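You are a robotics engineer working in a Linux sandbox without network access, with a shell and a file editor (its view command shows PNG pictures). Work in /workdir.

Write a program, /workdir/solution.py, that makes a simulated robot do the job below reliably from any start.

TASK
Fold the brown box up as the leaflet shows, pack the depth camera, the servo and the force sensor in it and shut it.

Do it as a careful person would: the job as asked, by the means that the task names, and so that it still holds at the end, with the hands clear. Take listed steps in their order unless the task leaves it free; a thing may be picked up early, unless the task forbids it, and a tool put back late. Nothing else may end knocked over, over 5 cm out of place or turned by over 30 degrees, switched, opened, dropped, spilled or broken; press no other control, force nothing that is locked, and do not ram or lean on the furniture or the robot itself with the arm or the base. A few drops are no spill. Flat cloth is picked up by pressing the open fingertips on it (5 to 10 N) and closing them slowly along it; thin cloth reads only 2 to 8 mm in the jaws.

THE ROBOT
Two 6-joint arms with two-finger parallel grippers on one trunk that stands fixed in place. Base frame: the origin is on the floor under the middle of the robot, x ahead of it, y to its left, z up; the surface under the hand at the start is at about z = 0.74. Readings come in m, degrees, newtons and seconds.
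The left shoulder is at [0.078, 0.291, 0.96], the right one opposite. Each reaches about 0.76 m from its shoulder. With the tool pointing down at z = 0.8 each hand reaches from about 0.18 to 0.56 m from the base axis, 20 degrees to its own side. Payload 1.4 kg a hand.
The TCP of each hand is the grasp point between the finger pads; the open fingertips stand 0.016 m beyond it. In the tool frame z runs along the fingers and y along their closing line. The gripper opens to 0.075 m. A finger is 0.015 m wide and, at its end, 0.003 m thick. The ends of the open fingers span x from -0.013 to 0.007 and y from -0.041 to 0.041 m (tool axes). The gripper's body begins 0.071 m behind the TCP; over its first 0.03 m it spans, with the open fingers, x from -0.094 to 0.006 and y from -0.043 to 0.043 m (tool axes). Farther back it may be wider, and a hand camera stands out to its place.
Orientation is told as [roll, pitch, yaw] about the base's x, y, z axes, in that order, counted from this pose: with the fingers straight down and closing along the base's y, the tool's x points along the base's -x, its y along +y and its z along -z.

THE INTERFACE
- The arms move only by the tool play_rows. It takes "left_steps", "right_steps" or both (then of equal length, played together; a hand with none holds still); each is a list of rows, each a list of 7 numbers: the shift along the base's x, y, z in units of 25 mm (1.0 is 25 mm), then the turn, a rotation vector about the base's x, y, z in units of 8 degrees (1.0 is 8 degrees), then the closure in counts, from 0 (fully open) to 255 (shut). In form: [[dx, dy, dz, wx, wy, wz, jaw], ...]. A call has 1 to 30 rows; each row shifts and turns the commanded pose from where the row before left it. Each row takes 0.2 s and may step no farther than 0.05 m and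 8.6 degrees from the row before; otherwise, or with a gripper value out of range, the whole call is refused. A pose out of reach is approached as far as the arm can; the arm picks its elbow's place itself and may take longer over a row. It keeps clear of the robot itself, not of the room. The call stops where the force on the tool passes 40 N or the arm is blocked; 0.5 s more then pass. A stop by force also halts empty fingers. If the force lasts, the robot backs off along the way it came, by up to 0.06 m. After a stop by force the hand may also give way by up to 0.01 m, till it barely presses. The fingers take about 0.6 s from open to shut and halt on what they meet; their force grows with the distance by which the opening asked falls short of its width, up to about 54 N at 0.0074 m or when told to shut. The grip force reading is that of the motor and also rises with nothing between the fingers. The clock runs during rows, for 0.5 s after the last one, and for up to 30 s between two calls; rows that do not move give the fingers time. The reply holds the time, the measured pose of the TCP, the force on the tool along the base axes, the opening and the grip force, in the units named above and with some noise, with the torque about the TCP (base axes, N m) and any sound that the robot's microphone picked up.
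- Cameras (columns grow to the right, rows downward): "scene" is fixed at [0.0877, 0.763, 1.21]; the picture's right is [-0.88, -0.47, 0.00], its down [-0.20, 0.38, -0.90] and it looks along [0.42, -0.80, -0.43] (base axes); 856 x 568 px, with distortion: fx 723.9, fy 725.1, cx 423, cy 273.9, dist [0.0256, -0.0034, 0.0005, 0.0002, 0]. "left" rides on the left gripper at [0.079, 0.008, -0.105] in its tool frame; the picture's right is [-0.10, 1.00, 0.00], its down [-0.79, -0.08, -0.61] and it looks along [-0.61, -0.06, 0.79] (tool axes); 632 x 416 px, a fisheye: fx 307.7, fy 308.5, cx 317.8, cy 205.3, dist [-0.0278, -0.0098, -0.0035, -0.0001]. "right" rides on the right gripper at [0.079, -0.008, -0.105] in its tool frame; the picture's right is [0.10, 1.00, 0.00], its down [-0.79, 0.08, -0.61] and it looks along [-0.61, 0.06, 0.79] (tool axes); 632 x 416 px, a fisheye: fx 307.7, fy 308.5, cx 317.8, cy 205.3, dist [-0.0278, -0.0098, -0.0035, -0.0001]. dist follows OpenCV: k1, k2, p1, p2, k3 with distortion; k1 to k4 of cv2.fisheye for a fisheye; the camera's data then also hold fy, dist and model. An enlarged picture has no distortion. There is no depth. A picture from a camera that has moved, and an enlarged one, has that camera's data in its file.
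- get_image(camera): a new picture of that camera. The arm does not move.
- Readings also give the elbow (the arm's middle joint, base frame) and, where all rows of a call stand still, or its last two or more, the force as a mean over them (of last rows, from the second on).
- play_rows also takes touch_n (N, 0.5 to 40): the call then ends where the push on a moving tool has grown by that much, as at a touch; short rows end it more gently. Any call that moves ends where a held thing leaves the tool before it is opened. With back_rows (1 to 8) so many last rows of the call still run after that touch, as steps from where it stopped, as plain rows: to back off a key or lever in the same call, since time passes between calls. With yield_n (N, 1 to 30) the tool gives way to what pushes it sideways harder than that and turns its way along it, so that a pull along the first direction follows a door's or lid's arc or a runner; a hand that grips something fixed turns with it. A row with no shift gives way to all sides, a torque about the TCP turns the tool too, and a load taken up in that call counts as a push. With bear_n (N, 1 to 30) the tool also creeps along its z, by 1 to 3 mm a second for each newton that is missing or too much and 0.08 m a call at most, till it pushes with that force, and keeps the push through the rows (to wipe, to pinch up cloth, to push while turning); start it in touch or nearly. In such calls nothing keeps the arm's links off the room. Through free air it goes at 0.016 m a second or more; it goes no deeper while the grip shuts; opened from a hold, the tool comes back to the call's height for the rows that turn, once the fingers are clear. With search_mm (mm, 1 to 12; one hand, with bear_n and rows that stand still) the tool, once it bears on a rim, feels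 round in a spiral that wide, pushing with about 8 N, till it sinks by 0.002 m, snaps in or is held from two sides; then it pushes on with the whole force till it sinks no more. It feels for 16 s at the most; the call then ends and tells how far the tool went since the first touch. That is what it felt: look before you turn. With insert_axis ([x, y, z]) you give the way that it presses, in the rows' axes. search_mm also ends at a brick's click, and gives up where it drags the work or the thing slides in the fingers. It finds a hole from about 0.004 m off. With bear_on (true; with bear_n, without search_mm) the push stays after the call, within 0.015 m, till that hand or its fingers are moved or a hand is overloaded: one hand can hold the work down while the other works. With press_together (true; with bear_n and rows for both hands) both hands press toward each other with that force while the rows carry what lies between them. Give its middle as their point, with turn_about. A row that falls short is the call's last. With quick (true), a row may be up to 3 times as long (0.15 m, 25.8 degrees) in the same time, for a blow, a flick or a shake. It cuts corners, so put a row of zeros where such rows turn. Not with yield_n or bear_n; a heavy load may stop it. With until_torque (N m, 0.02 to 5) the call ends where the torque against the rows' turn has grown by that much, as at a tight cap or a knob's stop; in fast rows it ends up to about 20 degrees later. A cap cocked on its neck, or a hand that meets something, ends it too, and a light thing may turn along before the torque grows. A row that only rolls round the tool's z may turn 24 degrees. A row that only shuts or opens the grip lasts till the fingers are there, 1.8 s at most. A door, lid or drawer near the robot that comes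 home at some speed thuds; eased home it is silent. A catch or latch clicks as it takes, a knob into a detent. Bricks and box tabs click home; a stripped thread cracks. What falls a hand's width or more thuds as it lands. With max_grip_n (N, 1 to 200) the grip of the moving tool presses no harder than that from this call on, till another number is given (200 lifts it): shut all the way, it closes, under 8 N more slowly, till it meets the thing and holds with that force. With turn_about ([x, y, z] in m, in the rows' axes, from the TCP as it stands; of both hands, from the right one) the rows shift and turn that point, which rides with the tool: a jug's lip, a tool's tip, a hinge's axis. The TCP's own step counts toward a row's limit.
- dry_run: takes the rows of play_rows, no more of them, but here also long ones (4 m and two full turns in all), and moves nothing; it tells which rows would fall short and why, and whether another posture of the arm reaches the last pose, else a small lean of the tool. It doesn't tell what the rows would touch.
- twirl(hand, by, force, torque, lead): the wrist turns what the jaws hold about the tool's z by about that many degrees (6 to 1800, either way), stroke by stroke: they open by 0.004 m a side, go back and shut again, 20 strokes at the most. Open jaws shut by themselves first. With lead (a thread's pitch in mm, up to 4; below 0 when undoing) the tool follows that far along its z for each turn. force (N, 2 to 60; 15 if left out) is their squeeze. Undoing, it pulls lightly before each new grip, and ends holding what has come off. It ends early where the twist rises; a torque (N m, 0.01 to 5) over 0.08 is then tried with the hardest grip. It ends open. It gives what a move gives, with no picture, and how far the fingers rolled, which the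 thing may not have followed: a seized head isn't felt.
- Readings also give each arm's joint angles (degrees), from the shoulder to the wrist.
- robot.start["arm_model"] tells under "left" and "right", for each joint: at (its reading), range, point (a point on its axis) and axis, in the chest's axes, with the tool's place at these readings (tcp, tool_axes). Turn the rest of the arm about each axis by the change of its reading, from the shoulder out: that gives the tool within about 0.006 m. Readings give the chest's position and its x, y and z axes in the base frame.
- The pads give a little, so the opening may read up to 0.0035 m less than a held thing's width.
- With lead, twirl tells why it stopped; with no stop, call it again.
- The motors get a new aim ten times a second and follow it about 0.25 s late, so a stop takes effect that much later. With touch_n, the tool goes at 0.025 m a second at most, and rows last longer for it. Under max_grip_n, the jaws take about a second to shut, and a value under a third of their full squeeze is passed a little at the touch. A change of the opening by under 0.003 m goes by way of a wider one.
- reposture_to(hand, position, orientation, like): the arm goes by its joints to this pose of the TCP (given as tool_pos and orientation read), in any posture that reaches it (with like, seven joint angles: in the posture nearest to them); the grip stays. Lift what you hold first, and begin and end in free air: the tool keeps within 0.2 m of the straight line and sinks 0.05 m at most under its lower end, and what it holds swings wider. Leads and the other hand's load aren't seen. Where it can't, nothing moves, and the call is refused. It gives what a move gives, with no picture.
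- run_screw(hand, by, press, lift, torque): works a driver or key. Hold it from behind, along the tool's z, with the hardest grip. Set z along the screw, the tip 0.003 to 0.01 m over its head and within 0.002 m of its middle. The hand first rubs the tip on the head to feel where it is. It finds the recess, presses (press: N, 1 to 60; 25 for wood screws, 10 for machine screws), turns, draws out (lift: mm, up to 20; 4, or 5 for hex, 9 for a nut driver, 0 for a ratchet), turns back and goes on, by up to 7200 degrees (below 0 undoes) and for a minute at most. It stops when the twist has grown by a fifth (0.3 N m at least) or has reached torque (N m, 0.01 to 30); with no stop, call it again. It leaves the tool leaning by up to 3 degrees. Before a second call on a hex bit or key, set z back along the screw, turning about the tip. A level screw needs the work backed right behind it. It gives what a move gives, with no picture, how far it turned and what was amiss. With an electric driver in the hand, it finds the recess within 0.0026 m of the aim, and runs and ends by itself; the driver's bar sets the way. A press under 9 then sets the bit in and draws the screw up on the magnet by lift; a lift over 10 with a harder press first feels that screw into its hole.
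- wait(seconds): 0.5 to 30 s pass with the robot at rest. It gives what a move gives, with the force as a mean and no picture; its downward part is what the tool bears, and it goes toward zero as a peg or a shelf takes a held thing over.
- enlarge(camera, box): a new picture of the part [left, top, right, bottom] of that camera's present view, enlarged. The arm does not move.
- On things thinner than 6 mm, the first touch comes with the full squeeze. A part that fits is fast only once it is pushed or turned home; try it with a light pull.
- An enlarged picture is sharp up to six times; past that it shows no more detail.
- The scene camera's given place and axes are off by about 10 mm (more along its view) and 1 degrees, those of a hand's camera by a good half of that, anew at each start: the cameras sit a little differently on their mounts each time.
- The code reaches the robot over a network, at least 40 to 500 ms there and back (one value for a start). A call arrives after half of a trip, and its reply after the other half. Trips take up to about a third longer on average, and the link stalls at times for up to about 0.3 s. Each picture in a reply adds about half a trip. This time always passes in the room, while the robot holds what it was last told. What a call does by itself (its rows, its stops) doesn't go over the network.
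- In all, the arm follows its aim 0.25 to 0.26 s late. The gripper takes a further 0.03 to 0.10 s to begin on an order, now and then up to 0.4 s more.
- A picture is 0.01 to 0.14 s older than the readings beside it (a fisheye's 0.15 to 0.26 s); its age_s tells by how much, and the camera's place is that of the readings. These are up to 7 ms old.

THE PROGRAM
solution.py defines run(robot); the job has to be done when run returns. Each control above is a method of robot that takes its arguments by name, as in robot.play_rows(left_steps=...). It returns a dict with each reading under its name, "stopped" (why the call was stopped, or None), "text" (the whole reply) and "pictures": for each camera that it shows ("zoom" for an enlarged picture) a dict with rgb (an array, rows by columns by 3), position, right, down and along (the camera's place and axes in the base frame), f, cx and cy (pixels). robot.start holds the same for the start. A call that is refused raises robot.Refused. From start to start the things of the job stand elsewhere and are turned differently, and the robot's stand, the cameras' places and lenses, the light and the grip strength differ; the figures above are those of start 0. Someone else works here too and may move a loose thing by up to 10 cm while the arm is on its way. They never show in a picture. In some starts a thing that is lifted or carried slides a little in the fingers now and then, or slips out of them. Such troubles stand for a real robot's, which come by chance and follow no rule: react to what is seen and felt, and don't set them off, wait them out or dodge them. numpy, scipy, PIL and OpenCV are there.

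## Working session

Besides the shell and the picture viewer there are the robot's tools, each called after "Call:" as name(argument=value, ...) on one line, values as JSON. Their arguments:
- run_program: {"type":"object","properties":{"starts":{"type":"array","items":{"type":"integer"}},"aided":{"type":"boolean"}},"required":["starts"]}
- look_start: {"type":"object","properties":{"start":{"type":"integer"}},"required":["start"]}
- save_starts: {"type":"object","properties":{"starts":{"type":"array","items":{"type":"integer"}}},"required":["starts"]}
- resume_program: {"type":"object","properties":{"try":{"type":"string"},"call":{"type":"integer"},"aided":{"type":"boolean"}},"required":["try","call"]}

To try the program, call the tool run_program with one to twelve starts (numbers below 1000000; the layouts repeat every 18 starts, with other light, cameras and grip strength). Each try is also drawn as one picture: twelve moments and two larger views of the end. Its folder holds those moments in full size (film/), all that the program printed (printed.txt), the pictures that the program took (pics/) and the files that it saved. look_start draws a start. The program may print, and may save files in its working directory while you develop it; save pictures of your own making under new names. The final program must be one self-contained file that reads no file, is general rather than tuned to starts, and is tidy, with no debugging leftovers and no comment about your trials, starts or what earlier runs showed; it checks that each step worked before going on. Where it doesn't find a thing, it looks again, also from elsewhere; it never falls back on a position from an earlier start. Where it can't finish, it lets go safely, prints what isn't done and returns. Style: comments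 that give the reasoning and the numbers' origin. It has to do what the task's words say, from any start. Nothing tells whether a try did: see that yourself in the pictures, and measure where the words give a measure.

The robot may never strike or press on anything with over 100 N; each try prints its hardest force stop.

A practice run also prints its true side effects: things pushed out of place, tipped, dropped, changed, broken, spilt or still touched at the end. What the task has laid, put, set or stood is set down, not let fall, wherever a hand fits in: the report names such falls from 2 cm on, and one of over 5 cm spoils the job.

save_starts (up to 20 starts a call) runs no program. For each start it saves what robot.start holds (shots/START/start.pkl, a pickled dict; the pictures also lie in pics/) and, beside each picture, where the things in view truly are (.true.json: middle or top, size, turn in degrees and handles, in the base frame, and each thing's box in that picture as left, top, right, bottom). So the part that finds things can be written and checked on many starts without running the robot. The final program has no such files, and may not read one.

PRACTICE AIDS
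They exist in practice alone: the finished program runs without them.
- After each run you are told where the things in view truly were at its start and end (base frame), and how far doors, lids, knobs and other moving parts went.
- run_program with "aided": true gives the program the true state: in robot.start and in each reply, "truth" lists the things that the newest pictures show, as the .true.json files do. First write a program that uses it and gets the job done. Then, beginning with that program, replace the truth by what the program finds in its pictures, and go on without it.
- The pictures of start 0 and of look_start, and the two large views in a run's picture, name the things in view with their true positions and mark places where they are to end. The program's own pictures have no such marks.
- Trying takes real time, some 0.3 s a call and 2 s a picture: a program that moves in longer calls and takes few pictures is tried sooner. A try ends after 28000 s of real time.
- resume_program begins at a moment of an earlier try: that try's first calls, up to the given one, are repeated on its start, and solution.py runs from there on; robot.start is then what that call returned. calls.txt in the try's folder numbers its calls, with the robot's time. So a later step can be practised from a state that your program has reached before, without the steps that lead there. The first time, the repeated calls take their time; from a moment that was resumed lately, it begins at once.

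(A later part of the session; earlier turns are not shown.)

```bash
cd /workdir && cat src/i_job.py
```

```text
# ---------------------------------------------------------------- folding
# A crease that is held bent for some seconds keeps about 0.68 of what it was bent beyond
# 15 degrees. So a panel that is to stay square must be folded to about 150.
LATCHED = {'front': 89.4, 'top': 82.5, 'inner': 96.5, ('side', 1): 89, ('side', -1): 89,
           ('front ear', 1): 90, ('front ear', -1): 90}     # the angles that the tabs lock


def ray(degrees):
    return np.array([cosd(degrees), sind(degrees)])


def on_inner(front, rolled, along, off):
    """(out, up) from the front crease: a point off the inner wall's outer face, when that has
    rolled by so many degrees from the front wall's plane."""
    return 45 * ray(front) + 6.7 * ray(front + 0.65 * rolled) + along * ray(front + rolled) + off * ray(front + rolled - 90)


def on_lid(back, lid, along, off):
    """(out, up) from the back crease: a point off the lid's outer face."""
    return 45 * ray(back) + along * ray(back + lid) + off * ray(back + lid - 90)


def on_flap(back, lid, flap, along, off):
    return on_lid(back, lid, 128, 0) + along * ray(back + lid + flap) + off * ray(back + lid + flap - 90)


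def stances(arms, pitches=(0, 10, 20, 30, -10, -20)):
    """Options for a hand that works across a crease: its camera to either side, and its lean along the crease."""
    return [(0.25 * abs(pitch) + 3 * (arm.pose()[0][2] > 0.9), arm, (camera, pitch))
            for arm in arms for camera in (1, -1) for pitch in pitches]


class Folder(Packer):
    def bite(self, name, to):
        """Bends a panel up from the table within one hand: one fingertip pins its parent, the
        other pad catches its edge, and the jaws close while the hand rolls inward. The opening
        limits how far in the fingertip can stand, so it takes two or three bites to reach to."""
        press, edge = 24, 'inner' if name == 'top' else name
        length = 49.5 if name == 'top' else PANELS[name].length
        flat = self.bent(edge) < 14
        self.bites = getattr(self, 'bites', int(self.arms[0].q[0] * 1e4)) + 1
        squeeze = self.squeeze = (13, 10)[self.bites % 2] if flat else (7.5, 10.5)[self.bites % 2]
        start, roll = -2.8 * flat, 29        # at first the outer tip is a good card's thickness lower

        def inside_by():
            return min(OPEN - 6 - length * cosd(self.bent(edge)), length + 2)

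        def plan(box, camera, pitch, along):
            crease, low = Crease(box, name), 1.5 + 6 * sind(abs(pitch))
            return [tip_aim(crease.point(-inside_by(), up, along), facing(crease.out, camera, -by, pitch), gap, -crease.out, -force * Z)
                    for up, by, gap, force in ((max(25, 12 + length * sind(self.bent(edge))), start, OPEN, 0),
                                               (low, start, OPEN, press), (low, roll, 60, press))]

        moving = [other for other, panel in PANELS.items() if PANELS[name].index in panel.line]
        room = 45 if name[0] == 'side' else 18
        # A finger that leans along the crease would reach a flat panel's edge only with its corner.
        options = [(cost + 0.02 * abs(along) + flat * max(0, abs(stance[1]) - 8), arm, (*stance, along))
                   for cost, arm, stance in stances(self.arms) for along in {0, room, -room}]
        action, (_, down, _) = self.alone(plan, options, moving)
        arm, crease, before, reach = action.arm, Crease(self.box, name), self.bent(edge), inside_by()
        self.bear(arm, down)
        # The links flex under the press, unseen by the readings: so the roll is counted from the pose as now read.
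        landed = arm.pose()[1]

        def pinning(by, gap, force=press):
            # The squeeze draws the inner fingertip toward the crease; the arm takes some of that over.
            return arm.boosted(tip_aim(arm.tip(-crease.out), turn(crease.axis, by - start) @ landed, gap, -crease.out,
                                       -force * (Z + np.interp(by, [start, 8], [0, 0.12]) * crease.out)))

        def chord(by):
            """The opening at which the outer pad stays on the panel's edge."""
            return reach * cosd(by) + np.sqrt(length ** 2 - (length * sind(before) + reach * sind(by)) ** 2)

        def span(by):
            """The opening at which the outer pad lies on the panel, folded as far as goes with this roll."""
            fold = 80 + (to - 80) * by / roll
            return (CARD / 2 * (1 + cosd(fold)) + reach * sind(fold)) / sind(fold - by)

        # The jaws close slowly, or their jolt would stop the call.
        for gap in chord(0) - np.array([5, 8, 11] if flat else [1.5, 4.5]):
            going = self.play({arm: [(arm.told_q, now) for now in np.arange(gap, arm.told_gap, 1.2)[::-1]]}, max_grip_n=200)
            if arm.grip > (12 if flat else 1.5) or not going:
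                break
        # The roll goes in short calls, so that press and squeeze can be kept up between them.
        rolled = start
        for rolls in np.linspace(start, roll, 49)[1:].reshape(12, -1):
            # Till the panel stands at 40 degrees to the jaws' line, only the roll lifts its edge, by friction.
            # So the jaws close a little faster than the chord shrinks: that squeezes as hard as the inner
            # fingertip can bear, yet slides it by a few millimetres only.
            steep = length * sind(before) + reach * sind(rolled) > length * sind(40)
            tighter = np.clip(0.5 + 0.7 * (squeeze - arm.grip) / JAW_STIFFNESS, 0, 0.95) * np.linspace(0.25, 1, 4)
            gaps = span(rolls) if steep else arm.told_gap + chord(rolls) - chord(rolled) - tighter
            aims = [pinning(by, max(now, arm.gap - 3)) for by, now in zip(rolls, gaps)]
            going = going and self.play({arm: [(q, now) for (q, _), now in zip(self.way(arm, aims), gaps)]},
                                        max_grip_n=7 if steep else 200) and (arm.grip > 1 or not flat)
            rolled = rolls[-1]
            arm.keep_up(press)
            if not going:
                break
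        self.wait(3 if going else 0.5)
        if going and steep and arm.gap < reach * cosd(roll) + length / 3:
            self.jaws(arm, span(roll), max_grip_n=16)
            self.wait(4)
        arm.boost = 0
        back = [pinning(rolled, np.clip(arm.gap + 4, 55, OPEN), 13), pinning(rolled / 2, OPEN, 8), pinning(0, OPEN, 0)]
        self.move(arm, *[aim if going else aim.slack() for aim in back], back[-1].moved(Z * 0.075), step=12)
        guesses = [('top', 12, 3), ('inner', 4, 10)] if name == 'top' else [(name, before + 25, 35)]
        # A side that is folded right over levers its ears back against the flat walls.
        guesses += [(ear, self.angle(ear) - 2, 6) for ear in moving[1:] if name[0] == 'side' and before > 20]
        self.look_across(arm, crease.out, guesses)

    def look_across(self, arm, out, guesses):
        """Looks at a panel from beyond its edge and from well inside its crease: in any one view
        it may be seen edge-on, or its edge may move along the line of sight."""
        (p, R), views = arm.pose(), []

        def plan(_, shift, yaw):
            return [Aim(p + shift * MM * out, turn(Z, yaw) @ R, OPEN)]

        for far in (70, -90):
            options = [(abs(far - shift - 88 * out @ turn(Z, yaw) @ R[:, 0]) / 5 + abs(yaw) / 50, arm, (shift, yaw))
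                       for shift in (-90, -60, -20, 0, 30, 60) for yaw in (0, 25, -25, 50, -50)]
            self.travel(arm, self.choose(plan, options, busy=self.other_balls(arm, 0.015)).aims(self.box)[0])
            views.append(self.view(arm))
        self.look(arm, guesses, views)

    def bent(self, name):
        """A panel's angle; the inner wall's is counted from the front wall, over the narrow top."""
        return self.angle(name) + (self.angle('top') if name == 'inner' else 0)

    def holding_spots(self, name):
        """Where the other hand can pin the blank while one works at the front or at the back."""
        if name == 'front':
            return [('back', 0, 92), ('lid', 0, 140), ('lid', 0, 180), ('lid', 0, 220)]
        return [('top', u, -116) for u in (0, 70, -70)] + [('inner', u, -150) for u in (70, -70)]

    def push_ear(self, name, to):
        """Sweeps an ear in with a pad. It pushes low, where the side wall doesn't give way."""
        end = name[0].split()[0]
        arm = self.roles()[end == 'back']

        def plan(box, ahead, lean):
            crease = Crease(box, name)
            up, inward = crease.axis * np.sign(crease.axis[2]), unit(crease.up * [1, 1, 0])
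            tilt = turn(unit(cross(Z, arm.chain.point[0] - crease.at)), lean)

            def at(angle, clear=0, force=0.0):
                along, push = ray(angle) @ [crease.out, crease.up], ray(angle + 90) @ [crease.out, crease.up]
                R = (tilt @ turn(cross(Z, inward), np.interp(angle, [60, 120], [0, 8]))
                     @ turn(cross(crease.out, inward), ahead) @ facing(cross(-crease.out, Z)))
                slant = max(0, ahead - angle)          # then the ear's end meets the pad first
                clear = (clear + CARD / 2 + 13 * sind(slant)) / cosd(slant) + 4 * max(0, sind(angle - 90 - ahead))
                point = crease.at + (along * (crease.length - 13) - up * 12 - push * clear - 6 * R[:, 0]) * MM
                return tip_aim(point, R, 36, -inward, push * force)

            beside = at(crease.angle, 13 + 33 * norm(up[:2]))      # the ear's upper edge overhangs
            return [beside.moved(Z * 0.05), beside,
                    *[at(angle, 0, 0.8) for angle in np.linspace(crease.angle, to, 10)[1:]],
                    at(to - 30), at(to - 55, 3), at(to - 55, 3).moved(Z * 0.05)]

        action = self.choose(plan, [(0.3 * abs(lean) + 0.05 * abs(ahead - 10), arm, (ahead, lean))
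                                    for ahead in range(-40, 41, 10) for lean in (0, 6, 12, 20, 28, -6)], list(PANELS))
        self.hold_down(action, self.holding_spots(end), 22)
        aims = self.begin(action)
        self.move(arm, aims[1], step=15)
        self.settle(arm, aims[1], 2)
        self.move(arm, *aims[2:-3], step=8)
        self.wait(5)
        self.move(arm, *aims[-3:], step=15)
        self.look(arm, [(name, 75, 33), (('side', name[1]), self.angle(('side', name[1])) - 3, 9)])

    def square_side(self, name):
        """A side that gave way under its ears is pushed a little past upright with a pad."""
        arm = self.roles()[0]

        def plan(box, camera, pitch):
            crease = Crease(box, name)
            along = -35 * np.sign(crease.axis @ box.R[0][:, 1])
            return [tip_aim(crease.point(out, up, along), facing(crease.out, camera, 0, pitch), 50, crease.out)
                    for out, up in ((28, 62), (28, 30), (-2, 30), (20, 32), (20, 65))]

        action = self.choose(plan, stances([arm]), list(PANELS))
        self.hold_down(action, self.holding_spots('front'), 22)
        aims = self.begin(action)
        self.move(arm, *aims[1:3], step=10)
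        self.move(arm, *aims[3:], step=12)
        self.look(arm, [(name, 82, 18)])

    def pin_base(self, action):
        self.hold_down(action, [('base', u, v) for u in (0, 40, -40) for v in (32, 20)], 25)

    def raise_front(self):
        """A leaning finger slides under the inner wall, whose creases were bitten, and lifts both walls."""
        arm = self.roles()[0]

        def plan(box, camera, pitch):
            crease, low = Crease(box, 'front'), 3.5 + 6 * sind(abs(pitch))
            stops = [((115, 35), 0), ((108, low), 0), ((85, low), 0)] + [
                (on_inner(front, rolled, 30, off), force) for front, rolled, off, force in (
                    (8, 22, 6, 1), (18, 26, 3, 1), (32, 32, 1.5, 1), (48, 37, 1.5, 1.3), (64, 41, 1.5, 1.6),
                    (80, 44, 1.5, 2), (60, 30, 1.5, 0), (40, 20, 3, 0))] + [((85, 75), 0), ((75, 115), 0)]
            return [tip_aim(crease.point(*at), facing(crease.out, camera, 35, pitch), OPEN, crease.out, -crease.out * force)
                    for at, force in stops]

        action = self.choose(plan, stances([arm]), list(PANELS))
        self.pin_base(action)
        aims = self.begin(action)
        self.move(arm, aims[1], step=12)
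        self.settle(arm, aims[1])
        self.move(arm, *aims[2:-4], step=6)
        self.wait(4)
        self.move(arm, *aims[-4:], step=12)
        self.look_across(arm, Crease(self.box, 'front').out, [('front', 42, 20), ('inner', self.angle('inner'), 8)])

    def crease_top(self):
        """Of the narrow top's two creases, whichever gives first goes on giving, and that must be
        the first one. So the pads clamp the second, and the hand rolls about the first."""
        arm = self.roles()[0]

        def plan(box, camera, pitch):
            crease = Crease(box, 'front')
            front, wall = crease.angle, crease.angle + self.bent('inner')
            stops = ((front, wall, 72, 36, 0), (front, wall, -3, 36, 0), (front, wall - 10, -3, 0, 0), (38, 85, -3, 0, 5),
                     (38, 120, -3, 0, 5), (42, 97, -3, 0, 0), (42, 92, -3, 30, 0), (42, 90, 72, 40, 0))
            return [tip_aim(crease.point(*45 * ray(front) + along * ray(wall)), facing(crease.out, camera, 90 - wall, pitch),
                            gap, None, force * ray(front - 90) @ [crease.out, Z]) for front, wall, along, gap, force in stops]

        action = self.choose(plan, stances([arm]), list(PANELS))
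        self.hold_down(action, self.holding_spots('front'), 22)
        aims = self.begin(action)
        self.move(arm, aims[1], step=12)
        self.settle(arm, aims[1])
        self.move(arm, aims[2], swing=2, max_grip_n=30)
        self.move(arm, *aims[3:5], step=4, swing=2)
        self.wait(5)
        self.move(arm, *aims[5:], step=12, swing=5)
        self.look_across(arm, Crease(self.box, 'front').out, [('front', 40, 15), ('top', 45, 20), ('inner', 6, 4)])

    def roll_over(self):
        """The back of the leading finger pushes low on the inner wall, which stands the front wall
        up, till the other finger can hold that from outside. Then it rolls the inner wall over the
        ears and down. A hard pinch just over the base draws the tabs into their slots."""
        arm = self.roles()[0]

        def plan(box, camera, pitch):
            crease, low = Crease(box, 'front'), 7 + 6 * sind(abs(pitch))

            def pad(finger, at, lean, gap, out=0, down=0):
                return tip_aim(crease.point(*at), facing(crease.out, camera, lean, pitch), gap, finger * crease.out,
                               out * crease.out - down * Z)

            behind = on_inner(crease.angle, self.bent('inner'), 14, 16)
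            # This way was worked out on a model of the three creases, to allow for errors of 4 mm.
            stops = (((26, 60), 25, 58, -1.5, 0), ((9, 61), 25, 56, -2.5, 1), ((-7, 53), 28, 55, -3, 3), ((-14, 48), 29, 37, -2, 3),
                     ((-33, 46), 19, 33, -0.5, 5), ((-32, 38), 9, 31, 1, 5), ((-27, 20), 0, 32, 2, 3))
            return [pad(-1, (behind[0] + 3, 100), 25, 58), pad(-1, behind, 25, 58), *[pad(-1, *stop) for stop in stops],
                    pad(1, (2.5, low), 0, 27, 0, 2), pad(1, (1.5, low), 7, 0), pad(1, (1.5, low), 0, 0)]

        action = self.choose(plan, stances([arm]), list(PANELS))
        self.pin_base(action)
        aims = self.begin(action)
        self.move(arm, aims[1], step=10, max_grip_n=200)
        self.settle(arm, aims[1], 2)
        self.move(arm, *aims[2:6], step=3, swing=3)
        for aim in aims[6:-2]:
            # The robot may take the wall that slips past its fingers for a lost load, and stop.
            if not self.move(arm, aim, step=1.5):
                self.move(arm, aim, step=2)
        self.clicks = 0
        self.move(arm, aims[-2], swing=1.5)
        self.move(arm, aims[-1], swing=2)
        self.wait(2)
        self.jaws(arm, arm.gap + 0.5)
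        self.wait(1)
        self.jaws(arm, 0)
        # Two walls and the ear between them are under 10 mm thick.
        tight = 6 < arm.gap < 11
        here = Aim(*arm.pose(), 35)
        self.move(arm, here)
        self.move(arm, here.moved(Z * 0.09), step=15)
        guesses = [('front', 80, 25), ('top', 75 if tight else 50, 4), ('inner', 90, 35)]
        guesses += [(name, self.angle(name) + 4, 6) for name in list(LATCHED)[3:]]
        self.look_across(arm, Crease(self.box, 'front').out, guesses)

    def latch(self):
        """A press on the rolled wall's ridge clicks its tabs home."""
        def plan(box, camera, pitch):
            crease = Crease(box, 'front')
            aim = tip_aim(self.ridge(box), facing(crease.out, camera, 0, pitch), 0)
            return [aim.moved(Z * 0.03), aim.pushing(-28 * Z)]

        action, (hover, press) = self.alone(plan, stances(self.roles()[:1]), list(PANELS))
        action.arm.pressing = True
        self.bear(action.arm, press.pushing(-14 * Z))
        for force in (22, 28, 28):
            if not self.clicks:
                self.move(action.arm, action.arm.bearing(press.pushing(-force * Z)))
        self.ease_off(action.arm)
        if self.clicks:
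            self.tracker.fix(LATCHED)
        self.look(action.arm)

    @staticmethod
    def ridge(box):
        return box.point('top', [0, -118, 0])

    def raise_back(self):
        """One hand tips the tray up by its front wall, so that the other can get under the lid.
        That one then stays there while the tray is set down again, and pushes the back wall upright."""
        front, back = self.roles()

        def pushing(box, camera, pitch):
            crease = Crease(box, 'back')

            def at(tilt, wall, lid):
                return on_lid(tilt + wall, lid, 60, 5) + 140 * (ray(tilt) - ray(0))

            # Pushed near its crease, the lid stays almost straight, so its wings pass the back ears.
            stops = [((235, 50), 60, 0), ((170, 38), 60, 0), ((80, 38), 60, 0), (at(25, 12, 15), 60, 0)]
            stops += [(at(tilt, wall, 13), lean, 3 * ray(tilt + wall + 105)) for tilt, wall, lean in (
                (17, 27, 56), (8, 44, 51), (0, 62, 45), (0, 78, 38), (0, 90, 32))]
            stops += [(at(0, 70, 10), 35, 0), (on_lid(40, 5, 60, 12), 50, 0), (on_lid(35, 5, 150, 25), 55, 0)]
            return [tip_aim(crease.point(*point), facing(crease.out, camera, lean, pitch), 0, None,
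                            force * np.ones(2) @ [crease.out, Z]) for point, lean, force in stops]

        def tipping(box, camera, pitch):
            crease = Crease(box, 'front')
            grip = tip_aim(self.ridge(box) - Z * 13.5 * MM, facing(crease.out, camera, 0, pitch), 30)
            tipped = [Aim(crease.at + turn(crease.axis, -tilt) @ (grip.p - crease.at), turn(crease.axis, -tilt) @ grip.R, 0,
                          -force * Z, torque=crease.axis * torque) for tilt, force, torque in (
                (0, 4, 0), (12, 4, 0), (25, 4, 0), (17, 8, 0.4), (8, 8, 0.4), (0, 8, 0.4))]
            return [grip.moved(Z * 0.04), grip, *tipped]

        self.park(back)
        tip = self.begin(self.choose(tipping, stances([front]), list(PANELS)))
        push = self.choose(pushing, stances([back]), list(PANELS)).aims(self.box)
        self.move(front, tip[1], step=12)
        self.jaws(front, 0, max_grip_n=35)
        if not 5 < front.gap < 13:
            raise Trouble('the front wall is not between the fingers')
        self.travel(back, push[0])
        self.settle(back, push[0], 2)
        self.move(front, *tip[2:5], swing=4)
        self.move(back, *push[1:4], step=10)
        for held, pushed in zip(tip[5:], push[4:]):
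            self.play({front: self.way(front, [held]), back: self.way(back, [pushed])}, step=6, swing=3)
        self.move(back, *push[7:9], step=6)
        self.wait(4)
        self.move(back, *push[9:], step=10)
        here = Aim(*front.pose(), 25)
        self.move(front, here)
        self.move(front, here.moved(Z * 0.07), step=15)
        self.look(front, [('back', 45, 15), ('lid', 5, 4)])

    def shut(self):
        """One hand holds the tray by its ridge while the other folds the lid over, its lower finger
        behind the back wall. Then the first pushes the flap in behind the front wall. The flap
        was creased short of square, so it springs against that wall and keeps the lid shut."""
        front, back = self.roles()

        def lid_pad(box, camera, pitch, point, lean, gap, force=(0, 0)):
            crease = Crease(box, 'back')
            return tip_aim(crease.point(*point), facing(crease.out, camera, lean, pitch), gap, -crease.out,
                           np.array(force) @ [crease.out, Z])

        def flap_tip(box, camera, pitch, point, lean=25, force=(0, 0), gap=0):
            crease = Crease(box, 'back')
            return tip_aim(crease.point(*point), facing(-crease.out, camera, lean, pitch), gap, None,
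                           np.array(force) @ [crease.out, Z])

        def folding(box, *stance):
            wall, lid = self.angle('back'), self.angle('lid')
            lean = max(40, 100 - wall - lid)
            stops = [(on_lid(wall, lid, 150, 30), lean, 0), (on_lid(wall, lid, 60, 14), lean, 0),
                     (on_lid(66, 8, 60, 5), 42, 0, (-2, 1)), (on_lid(78, 10, 60, 5), 38, 0, (-2.5, 0)),
                     (on_lid(90, 12, 60, 5), 32, 0, (-3, -1))]
            stops += [(on_lid(90, lid, 60, off), lean, 71, (out, -3.5)) for lid, off, lean, out in (
                (24, 4, 28, -2), (35, 3, 28, -1.7), (45, 2.5, 28, -1.5), (58, 1.5, 30, -1.3), (69, 1.5, 35, -1))]
            return [lid_pad(box, *stance, *stop) for stop in stops]

        def tucking(box, *stance):
            out = (self.ridge(box) - Crease(box, 'back').at) @ Crease(box, 'back').out / MM
            return [flap_tip(box, *stance, (out, 75), 35), flap_tip(box, *stance, (out, 46), 35, (0, -12)),
                    flap_tip(box, *stance, (out - 1, 50), 35), flap_tip(box, *stance, (-178, 72))]

        fold = self.choose(folding, stances([back]), list(PANELS))
        tuck = self.choose(tucking, stances([front]), list(PANELS), fold.balls())
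        self.park(back)
        hold = self.begin(tuck)
        self.bear(front, hold[1])
        front.pressing = True
        box, aims = self.box, fold.aims(self.box)
        self.travel(back, aims[0])
        self.settle(back, aims[0], 1.5)
        self.move(back, aims[1], step=15, max_grip_n=200)
        self.move(back, *aims[2:-1], step=4)
        self.tracker.guess('back', 90, 2)
        self.tracker.guess('lid', 70, 10)
        # The wings must have gone in by now, or the fingertip would have been held back.
        if (back.tip(-Crease(box, 'back').out) - aims[-2].at)[2] > 10 * MM:
            self.move(back, *[aim.slack() for aim in aims[-3::-1]], step=8)
            self.look(front, [('back', 55, 10), ('lid', 20, 12)])
            raise Trouble('the wings did not go in')
        front.pressing = False
        self.move(front, *hold[2:], step=12)
        self.move(back, aims[-1], step=4)
        self.look(front)
        seen = self.box
        wall, lid, flap = self.angle('back'), self.angle('lid'), self.angle('flap')

        def both(lower, flap, off, push, step=4):
            ahead = flap_tip(seen, *tuck.settings, on_flap(wall, lid + min(lower, 7), flap, 25, off), force=(push, 0))
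            behind = lid_pad(box, *fold.settings, on_lid(90, 69 + lower, 60, 1.5), 35, 71, (-1 - 0.7 * push, push / 3 - 4))
            self.play({front: self.way(front, [ahead]), back: self.way(back, [behind])}, step=step)

        both(0, flap, 12, 0, step=10)
        for angle, push in ((flap + 5, 2), (84, 5), (95, 6.5)):
            both(0, angle, 5, push)
        both(78 - lid, 92, 5, 6)
        both(82 - lid, 92, 22, 0, step=8)
        both(86 - lid, 70, 28, 0, step=8)
        self.wait(3)
        self.press_lid(front, seen, tuck.settings)
        off = lid_pad(box, *fold.settings, on_lid(90, 86, 62, 3), 32, OPEN)
        self.move(back, off, off.moved(0.05 * (Z + Crease(box, 'back').out)), step=8)
        self.ease_off(front)
        self.move(front, Aim(*front.pose(), OPEN).moved(Z * 0.05))
        self.look(front, [('back', 88, 2), ('lid', 88, 8), ('flap', 87, 2)])

    def press_lid(self, arm, box, stance):
        """With one fingertip on the lid and the other on the ridge, the lid goes down just flush."""
        crease = Crease(box, 'front')
        aim = tip_aim(self.ridge(box), facing(crease.out, stance[0], 0, stance[1]), 14, crease.out).moved(-crease.out * 2 * MM)
        self.move(arm, aim.moved(Z * 0.025), step=12)
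        self.bear(arm, aim.pushing(-14 * Z))
        arm.pressing = True
        self.wait(4)


# ---------------------------------------------------------------- the job
class Job(Folder):
    def __init__(self, robot, start):
        super().__init__(robot, start)
        self.undone, self.folding, self.lost = 'all', False, False

    def step(self, what, done, act, tries=3):
        """Repeats act, which is told how often it was tried before, till done() holds."""
        self.undone, slack = what, 45
        for tried in range(tries):
            if done() and not self.lost:
                return
            try:
                if self.lost:
                    self.recover()
                    if done():
                        return
                if self.folding and self.angle('back') < 8 and self.off_place() > slack:
                    self.drag()
                    slack = 45
                act(tried)
            except (Trouble, self.robot.Refused) as trouble:
                print(f'{what}: {trouble}; looking again')
                self.lost, slack = True, 15 if isinstance(trouble, OutOfReach) else 45
        if self.lost:
            self.recover()
        if not done():
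            raise Trouble('it did not work')

    def bend(self, what, name, least, wanted, act, tries):
        """Works on a crease till it keeps the wanted angle, but only once more after it has kept the least that will do."""
        needed = [wanted]

        def attempt(tried):
            before = self.bent(name)
            act(tried)
            needed.append(least if before > least else wanted)

        self.step(what, lambda: self.bent(name) > needed[-1], attempt, tries)

    def let_go(self):
        for arm in self.arms:
            if arm.grip > 3 and arm.gap > 2:
                self.play({arm: [(arm.q, min(OPEN, arm.gap + 15))]})
            arm.pressing = arm.pose()[0][2] < 0.85
            self.ease_off(arm)

    def recover(self):
        self.let_go()
        if self.edge is not None:
            self.look_round()
        self.lost = False

    def lay_out(self):
        self.step('find the blank', lambda: self.edge is not None, lambda _: self.survey())
        self.place = self.work_place()
        for name in THINGS:
            self.step(f'find the {name}', lambda: name in self.things, lambda _: self.look_round(), 2)
        for name in THINGS:
            self.step(f'set the {name} aside', lambda: name not in self.things or not self.in_the_way(name, self.things[name]),
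                      lambda _: self.set_aside(name), 5)
        self.step('lay the blank straight', lambda: self.off_place() < 22, lambda _: self.drag(), 5)
        self.folding = True

    def sides(self):
        for name in (('side', 1), ('side', -1)):
            self.bend('fold a side up', name, 72, 78.5, lambda _: self.bite(name, 154 if self.angle(name) < 50 else 149), 16)

    def ears(self):
        for name in [(ear, s) for ear in ('back ear', 'front ear') for s in (1, -1)]:
            # An ear short of square overhangs its wall's crease, and that wall then jams on it.
            self.bend('fold an ear in', name, 83, 84.5, lambda tried: self.push_ear(name, min(153 + 3 * tried, 162)), 6)
        for name in (('side', 1), ('side', -1)):
            self.bend('square a side', name, 73, 78, lambda _: self.square_side(name), 4)

    def front_wall(self):
        self.step('crease the inner wall', lambda: self.bent('inner') > 12.5, lambda _: self.bite('top', 100), 8)
        self.step('raise the front wall', lambda: self.angle('front') > 30, lambda _: self.raise_front())
        self.step("crease the wall's top", lambda: self.angle('top') > 32, lambda _: self.crease_top())

    def inner_wall(self):
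        self.step('roll the inner wall over', lambda: self.bent('inner') > 168 and self.angle('front') > 82,
                  lambda _: self.roll_over())
        self.step('click the tabs home', lambda: self.tracker.fixed, lambda _: self.latch())

    def wings(self):
        for name in (('wing', 1), ('wing', -1)):
            self.bend('fold a wing in', name, 82, 86, lambda _: self.bite(name, 161 + 3 * (self.angle(name) > 78)), 14)
        self.step('fold the flap in', lambda: self.angle('flap') > 48, lambda _: self.bite('flap', 110), 12)

    def back_wall(self):
        self.step('raise the back wall', lambda: self.angle('back') > 35, lambda _: self.raise_back())

    def contents(self):
        for name in list(THINGS)[::-1]:
            self.step(f'pack the {name}', lambda: self.packed(name),
                      lambda _: self.pack(name) if name in self.things else self.look_round(), 7)

    def lid(self):
        self.step('shut the lid', lambda: self.angle('back') + self.angle('lid') > 174, lambda _: self.shut())


def run(robot):
    job = Job(robot, robot.start)
    try:
        for stage in (job.lay_out, job.sides, job.ears, job.front_wall, job.inner_wall, job.wings, job.back_wall,
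                      job.contents, job.lid):
            stage()
        print('The box is folded, packed and shut.')
    except (Trouble, robot.Refused) as trouble:
        print(f'Not done: {job.undone} ({trouble}), nor what comes after that.')
    job.let_go()
    job.park(*job.arms)
```

```bash
cd /workdir && cat src/e_arm.py src/f_plan.py
```

```text
# ---------------------------------------------------------------- moving
class Trouble(Exception):
    """A step could not be done."""


class OutOfReach(Trouble):
    """No posture fits a plan."""


class Aim:
    """A true pose of the TCP, the opening in mm, and the force that the hand is to exert at a point."""

    def __init__(self, p, R, gap, force=(0, 0, 0), at=None, torque=(0, 0, 0)):
        self.p, self.R, self.gap = np.asarray(p, float), R, gap
        self.force, self.torque = np.asarray(force, float), np.asarray(torque, float)
        self.at = self.p + R[:, 2] * TIP if at is None else at

    def moved(self, by):
        return Aim(self.p + by, self.R, self.gap, self.force, self.at + by, self.torque)

    def pushing(self, force):
        return Aim(self.p, self.R, self.gap, force, self.at, self.torque)

    def slack(self, gap=None):
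        """The same pose with no force, and with another opening if one is given."""
        return Aim(self.p, self.R, self.gap if gap is None else gap, at=self.at)


def tip_aim(point, R, gap, finger=None, force=(0, 0, 0), torque=(0, 0, 0)):
    """Puts at point the middle between the fingertips, or the pad's end that lies toward finger."""
    side = 0 if finger is None else np.sign(R[:, 1] @ finger)
    return Aim(point - R @ [0, side * gap / 2 * MM, TIP], R, gap, force, point, torque)


class Arm:
    STIFFNESS = np.array([300, 380, 380, 15, 11, 11])     # of the joints, N m per radian

    def __init__(self, name, eye, tracker):
        self.name, self.eye, self.tracker, self.chain = name, eye, tracker, tracker.chains[eye]
        self.side = 1 - 2 * eye
        self.lead = np.zeros(6)        # by which the command must lead the joints in free air
        self.boost = 0                 # N by which it must be told to press harder than is wanted
        self.pressing, self.spots = False, None     # whether it bears on the box, and where it pins it

    def read(self, reply):
        name = self.name
        self.read_p = np.array(reply[name + '_tool_pos'])
        self.read_R = Rotation.from_euler('xyz', reply[name + '_orientation'], degrees=True).as_matrix() @ DOWN
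        joints = np.radians(reply[name + '_joint angles'])[Chain.JOINTS]
        q = self.chain.solve(self.read_p, self.read_R, joints)
        self.q = joints if q is None else q
        self.force = np.array(reply.get(name + '_mean force', reply[name + '_contact_force']))
        self.torque = np.array(reply[name + '_ft_torque'])
        self.gap, self.grip = reply[name + '_finger_gap'] / MM, reply[name + '_finger_force']

    def resync(self):
        """After a stop the robot goes on from where the hand is."""
        self.told_p, self.told_R, self.told_q = self.read_p, self.read_R, self.q

    def pose(self, q=None):
        return self.chain.true(self.q if q is None else q, self.tracker.errors(self.eye))[:2]

    def tip(self, finger=None):
        p, R = self.pose()
        side = 0 if finger is None else np.sign(R[:, 1] @ finger)
        return p + R @ [0, side * self.gap / 2 * MM, TIP]

    def joints(self, aim, near=None):
        return self.chain.solve(aim.p, aim.R, self.q if near is None else near, self.tracker.errors(self.eye))

    def strain(self, q, aim):
        """How far the command must lead the soft joints for the hand to exert the aim's force."""
        axes, points = self.chain.forward(q)[2:]
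        return (axes * (cross(aim.at - points, aim.force) + aim.torque)).sum(1) / self.STIFFNESS

    def boosted(self, aim):
        """The arm's big joints press harder by boost. It acts at the wrist, which needs none."""
        more, wrist = -Z * self.boost, aim.p + aim.R @ [-0.044, 0, -0.2]
        return Aim(aim.p, aim.R, aim.gap, aim.force + more, aim.at, aim.torque + cross(wrist - aim.at, more))

    def bearing(self, aim):
        """An aim that presses down, at the height where the hand now rests."""
        return self.boosted(aim.moved(Z * (self.pose()[0] - aim.p)))

    def keep_up(self, press):
        self.boost += np.clip(0.6 * (press - self.force[2]), -7, 4)

    def rows(self, way, step, swing):
        """Rows through a way of (joint angles, opening)."""
        rows = []
        for q, gap in way:
            q = np.clip(q, *(self.chain.range + [0.005, -0.005]).T)
            p, R = self.chain.forward(q)[:2]
            shift, spin = p - self.told_p, np.degrees(rotvec(R @ self.told_R.T))
            count = int(max(norm(shift) / (step * MM), norm(spin) / swing)) + 1
            for k in range(1, count + 1):
                now = self.told_gap + (gap - self.told_gap) * k / count
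                rows.append([*shift / count / 0.025, *spin / count / 8, np.clip(255 * (1 - now / OPEN), 0, 255)])
            self.told_p, self.told_R, self.told_q, self.told_gap = p, R, q, gap
        return np.array(rows).tolist()


class Rig:
    """Both arms and their cameras."""

    def __init__(self, robot, start):
        self.robot, self.clicks, self.still = robot, 0, True
        self.shy = 0                   # mm more to keep from the trunk, if the robot balks at a way
        names = ('left', 'right')
        self.tracker = Tracker([Chain(start['arm_model'][n], start['chest position']) for n in names], [])
        self.arms = [Arm(name, eye, self.tracker) for eye, name in enumerate(names)]
        self.take(start)
        for arm in self.arms:
            arm.resync()
            arm.told_gap = OPEN
            picture = start['pictures'][arm.name]
            axes = Rotation.from_matrix(np.transpose([picture[k] for k in ('right', 'down', 'along')]))
            self.tracker.mounts.append((arm.read_R.T @ (picture['position'] - arm.read_p),
                                        arm.read_R.T @ axes.as_matrix()))

    def take(self, reply):
        for arm in self.arms:
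            arm.read(reply)
        self.clicks += reply.get('text', '').count('click')
        return reply

    def wait(self, seconds):
        self.take(self.robot.wait(seconds=seconds))
        self.still = True

    def rest(self):
        """The arm creeps on for a second after its last row, and a picture is 0.2 s old."""
        if not self.still:
            self.wait(0.5)

    def play(self, ways, step=40, swing=8, **options):
        """Plays ways of joint angles for one or both arms. False if it was cut short."""
        rows = {arm: arm.rows(way, step, swing) for arm, way in ways.items()}
        count, self.still = max(map(len, rows.values())), False
        for own in rows.values():
            own += [[0] * 6 + own[-1][6:]] * (count - len(own))
        for first in range(0, count, 30):
            steps = {arm.name + '_steps': own[first:first + 30] for arm, own in rows.items()}
            reply = self.take(self.robot.play_rows(**steps, **options))
            if reply['stopped'] or 'out of reach' in reply['text']:
                for arm in ways:
                    arm.resync()
                self.shy = min(self.shy + 4 * ("robot's body" in reply['text']), 12)
                return False
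        return True

    def way(self, arm, aims):
        way, q = [], arm.q
        for aim in aims:
            q = arm.joints(aim, q)
            if arm.chain.margin(q) < -5:
                raise OutOfReach(f'the {arm.name} arm cannot reach its place')
            way.append((q + arm.strain(q, aim) + arm.lead, aim.gap))
        return way

    def move(self, arm, *aims, **options):
        return self.play({arm: self.way(arm, aims)}, **options)

    def settle(self, arm, aim, within=1.5):
        """In free air: makes up for the joints' friction. A full correction would overshoot."""
        q = loose_joints(arm, aim, arm.q)
        for _ in range(3):
            self.rest()
            arm.lead = arm.lead + 0.7 * (arm.told_q - arm.q - arm.lead)
            if norm(arm.pose()[0] - aim.p) < within * MM:
                break
            self.play({arm: [(q + arm.lead, aim.gap)]})

    def jaws(self, arm, gap, **options):
        self.play({arm: [(arm.told_q, gap)]}, **options)

    def bear(self, arm, aim):
        """Presses down with the aim's force on whatever the fingertips meet there. Slack in the
        joints makes the height uncertain, so it is taken from the readings, as is the force.
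        The fingertips must have met it before the force is put on, or they would slide off their place."""
        press, arm.boost, height = -aim.force[2], 0, np.inf
        for depth in (2, 5, 8, 11):
            self.move(arm, aim.slack().moved(-Z * depth * MM), step=12)
            sunk, height = height - arm.pose()[0][2], arm.pose()[0][2]
            if arm.force[2] > 5 or (sunk < 1.5 * MM and depth > 5):
                break
        for _ in range(4):
            height = arm.pose()[0][2]
            self.move(arm, arm.bearing(aim), step=8)
            if height - arm.pose()[0][2] < 2 * MM:
                arm.keep_up(press)
            if arm.force[2] > 0.85 * press:
                break

    def picture(self, arm):
        return self.robot.get_image(camera=arm.name)['pictures'][arm.name]


# ---------------------------------------------------------------- choosing postures
def hand_distance(p, R, gap, points):
    """About how far (mm) points are from a hand. Its shape is taken from pictures of it."""
    x, y, z = ((points - p) @ R).T / MM
    back = TIP / MM - z                                  # counted from the fingertips
    beside = np.abs(y) - gap / 2                         # counted from the pads
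    thick = np.interp(back, [0, 35, 52, 66], [3.5, 12, 22, 33])
    finger = np.max([-back, back - 88, x - 6, (-6 - back - x) * 0.7, -88 - x, -beside, (beside - thick) * 0.9], 0)
    rail = np.max([80 - back, back - 108, x - 6, -94 - x, np.abs(y) - 46], 0)
    motor = np.max([100 - back, back - 230, np.hypot(x + 46, y) - 32], 0)
    camera = np.max([np.abs(back - 148) - 17, x - 104, -40 - x, np.abs(y) - 20], 0)
    return np.min([finger, rail, motor, camera], 0)


def hand_corners(p, R, gap):
    """The corners of a hand that can come lowest, other than the fingertips."""
    corners = [(x, s * y, 16 - back) for s in (1, -1) for x, y, back in (
        (6, gap / 2 + 33, 66), (-85, gap / 2 + 33, 66), (-50, gap / 2 + 15, 45), (104, 20, 148), (90, 20, 131))]
    return p + np.array(corners) * MM @ R.T


def facing(closing, camera=1, roll=0.0, pitch=0.0):
    """Tool axes: fingers down and closing along the level way closing, the camera to its left
    (1) or right (-1). pitch leans the hand toward its camera, roll then leans it toward closing."""
    x = camera * cross(Z, closing)
    R = np.transpose([x, cross(-Z, x), -Z])
    return turn(cross(Z, closing), roll) @ turn(cross(Z, x), pitch) @ R


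def home_joints(arm, aim):
    """A first guess of the joint angles for an aim."""
    reach = aim.p - 0.17 * aim.R[:, 2] - 0.044 * aim.R[:, 0] - arm.chain.point[0]
    heading = np.arctan2(reach[1], reach[0])
    x = rot(-Z * heading) @ aim.R[:, 0]
    return np.array([-heading, 0.7, 1.1, 1.0, 1.57, np.arctan2(-x[1], -x[0] - 0.5 * x[2])])


def arm_balls(arm, q):
    """Balls (middles, radii) that hold a hand, its camera and its forearm."""
    p, R, _, joints = arm.chain.forward(q)
    hand = np.array([(0, 8, 10), (-15, 35, 39), (-44, 90, 56), (-44, 150, 60), (88, 148, 22)]) * MM
    middles = [p + R @ [x, 0, TIP - back] for x, back, _ in hand] + [joints[4]]
    middles += [joints[3] + (joints[2] - joints[3]) * part for part in (0, 0.3, 0.6, 1)]
    return np.array(middles), np.r_[hand[:, 2], 0.058, 0.072, 0.05, 0.06, 0.06]


def apart(balls, others):
    return (norm(balls[0][:, None] - others[0]) - balls[1][:, None] - others[1]).min(initial=1) / MM


def off_trunk(p, R):
    """By how much (mm) the wrist and the camera keep out of the space that the robot guards round its trunk."""
    wrist, camera = p + R @ [-0.044, 0, -0.169], p + R @ [0.088, 0, -0.132]
    return min(wrist[0] - np.interp(wrist[2], [0.96, 1], [0.25, 0.19]), camera[0] - 0.16) / MM


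def box_points(shape, skip=()):
    use = ~np.isin(EDGE_PANEL, [PANELS[name].index for name in skip if name in PANELS])
    return np.einsum('nij,nj->ni', shape.R[EDGE_PANEL[use]], EDGE_AT[use]) + shape.t[EDGE_PANEL[use]]


def thing_points(name, place):
    """Points round the top of a thing that lies at place (x, y, yaw)."""
    long, wide = THINGS[name][0]
    rim = ring(long) if long == wide else np.clip(ring(60), [-long * MM, -wide * MM], [long * MM, wide * MM])
    return np.c_[rim, np.full(len(rim), 0.02)] @ rot(Z * place[2]).T + [*place[:2], TABLE]


class Crease:
    """Axes at a panel's crease, fixed to its parent: out from the crease, along it, and up."""

    def __init__(self, shape, name):
        panel = PANELS[name]
        R, t = shape.R[panel.parent.index], shape.t[panel.parent.index]
        self.at, self.out, self.up = R @ panel.at + t, R @ panel.out, R[:, 2]
        self.axis = R @ panel.axis
        self.angle, self.length = shape.angle[panel.index], panel.length

    def point(self, out, up, along=0.0):
        return self.at + (out * self.out + up * self.up + along * self.axis) * MM


def sind(degrees):
    return np.sin(np.radians(degrees))


def cosd(degrees):
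    return np.cos(np.radians(degrees))


def loose_joints(arm, aim, near=None):
    """Joint angles for a pose in passing: where it is out of reach, the hand leans toward the arm's foot."""
    tip = aim.p + aim.R[:, 2] * TIP
    about = unit(cross(Z, arm.chain.point[0] - tip))
    for lean in range(0, 70, 5):
        R = turn(about, lean) @ aim.R
        eased = Aim(tip - R[:, 2] * TIP, R, aim.gap)
        q = arm.joints(eased, home_joints(arm, eased) if near is None else near)
        if q is not None and q[2] > 0.6 and q[3] < arm.chain.range[3, 1] - 0.04:
            return np.clip(q, *(arm.chain.range + [0.03, -0.03]).T)
    raise OutOfReach(f'the {arm.name} arm cannot reach its place')


def joint_line(stops, gap):
    """A way straight through postures, in steps of 7 degrees at the most."""
    way = []
    for a, b in zip(stops, stops[1:]):
        way += [(q, gap) for q in np.linspace(a, b, int(np.abs(b - a).max() / 0.12) + 2)[1:]]
    return way


def leaning(arm, point, yaw, lean):
    """Tool axes for a hand over point: turned by yaw from its easiest bearing, and leaning toward its arm's foot."""
    home = unit((arm.chain.point[0] - point) * [1, 1, 0])
    return turn(cross(Z, home), lean) @ turn(Z, yaw) @ facing(cross(home, Z))


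NO_BALLS = np.zeros((0, 3)), np.zeros(0)


class Action:
    """A plan with the arm and the settings that were chosen for it."""

    def __init__(self, arm, plan, settings, postures):
        self.arm, self.plan, self.settings, self.postures = arm, plan, settings, postures

    def aims(self, box):
        return self.plan(box, *self.settings)

    def balls(self):
        middles, radii = zip(*[arm_balls(self.arm, q) for q in self.postures])
        return np.vstack(middles), np.hstack(radii)
```

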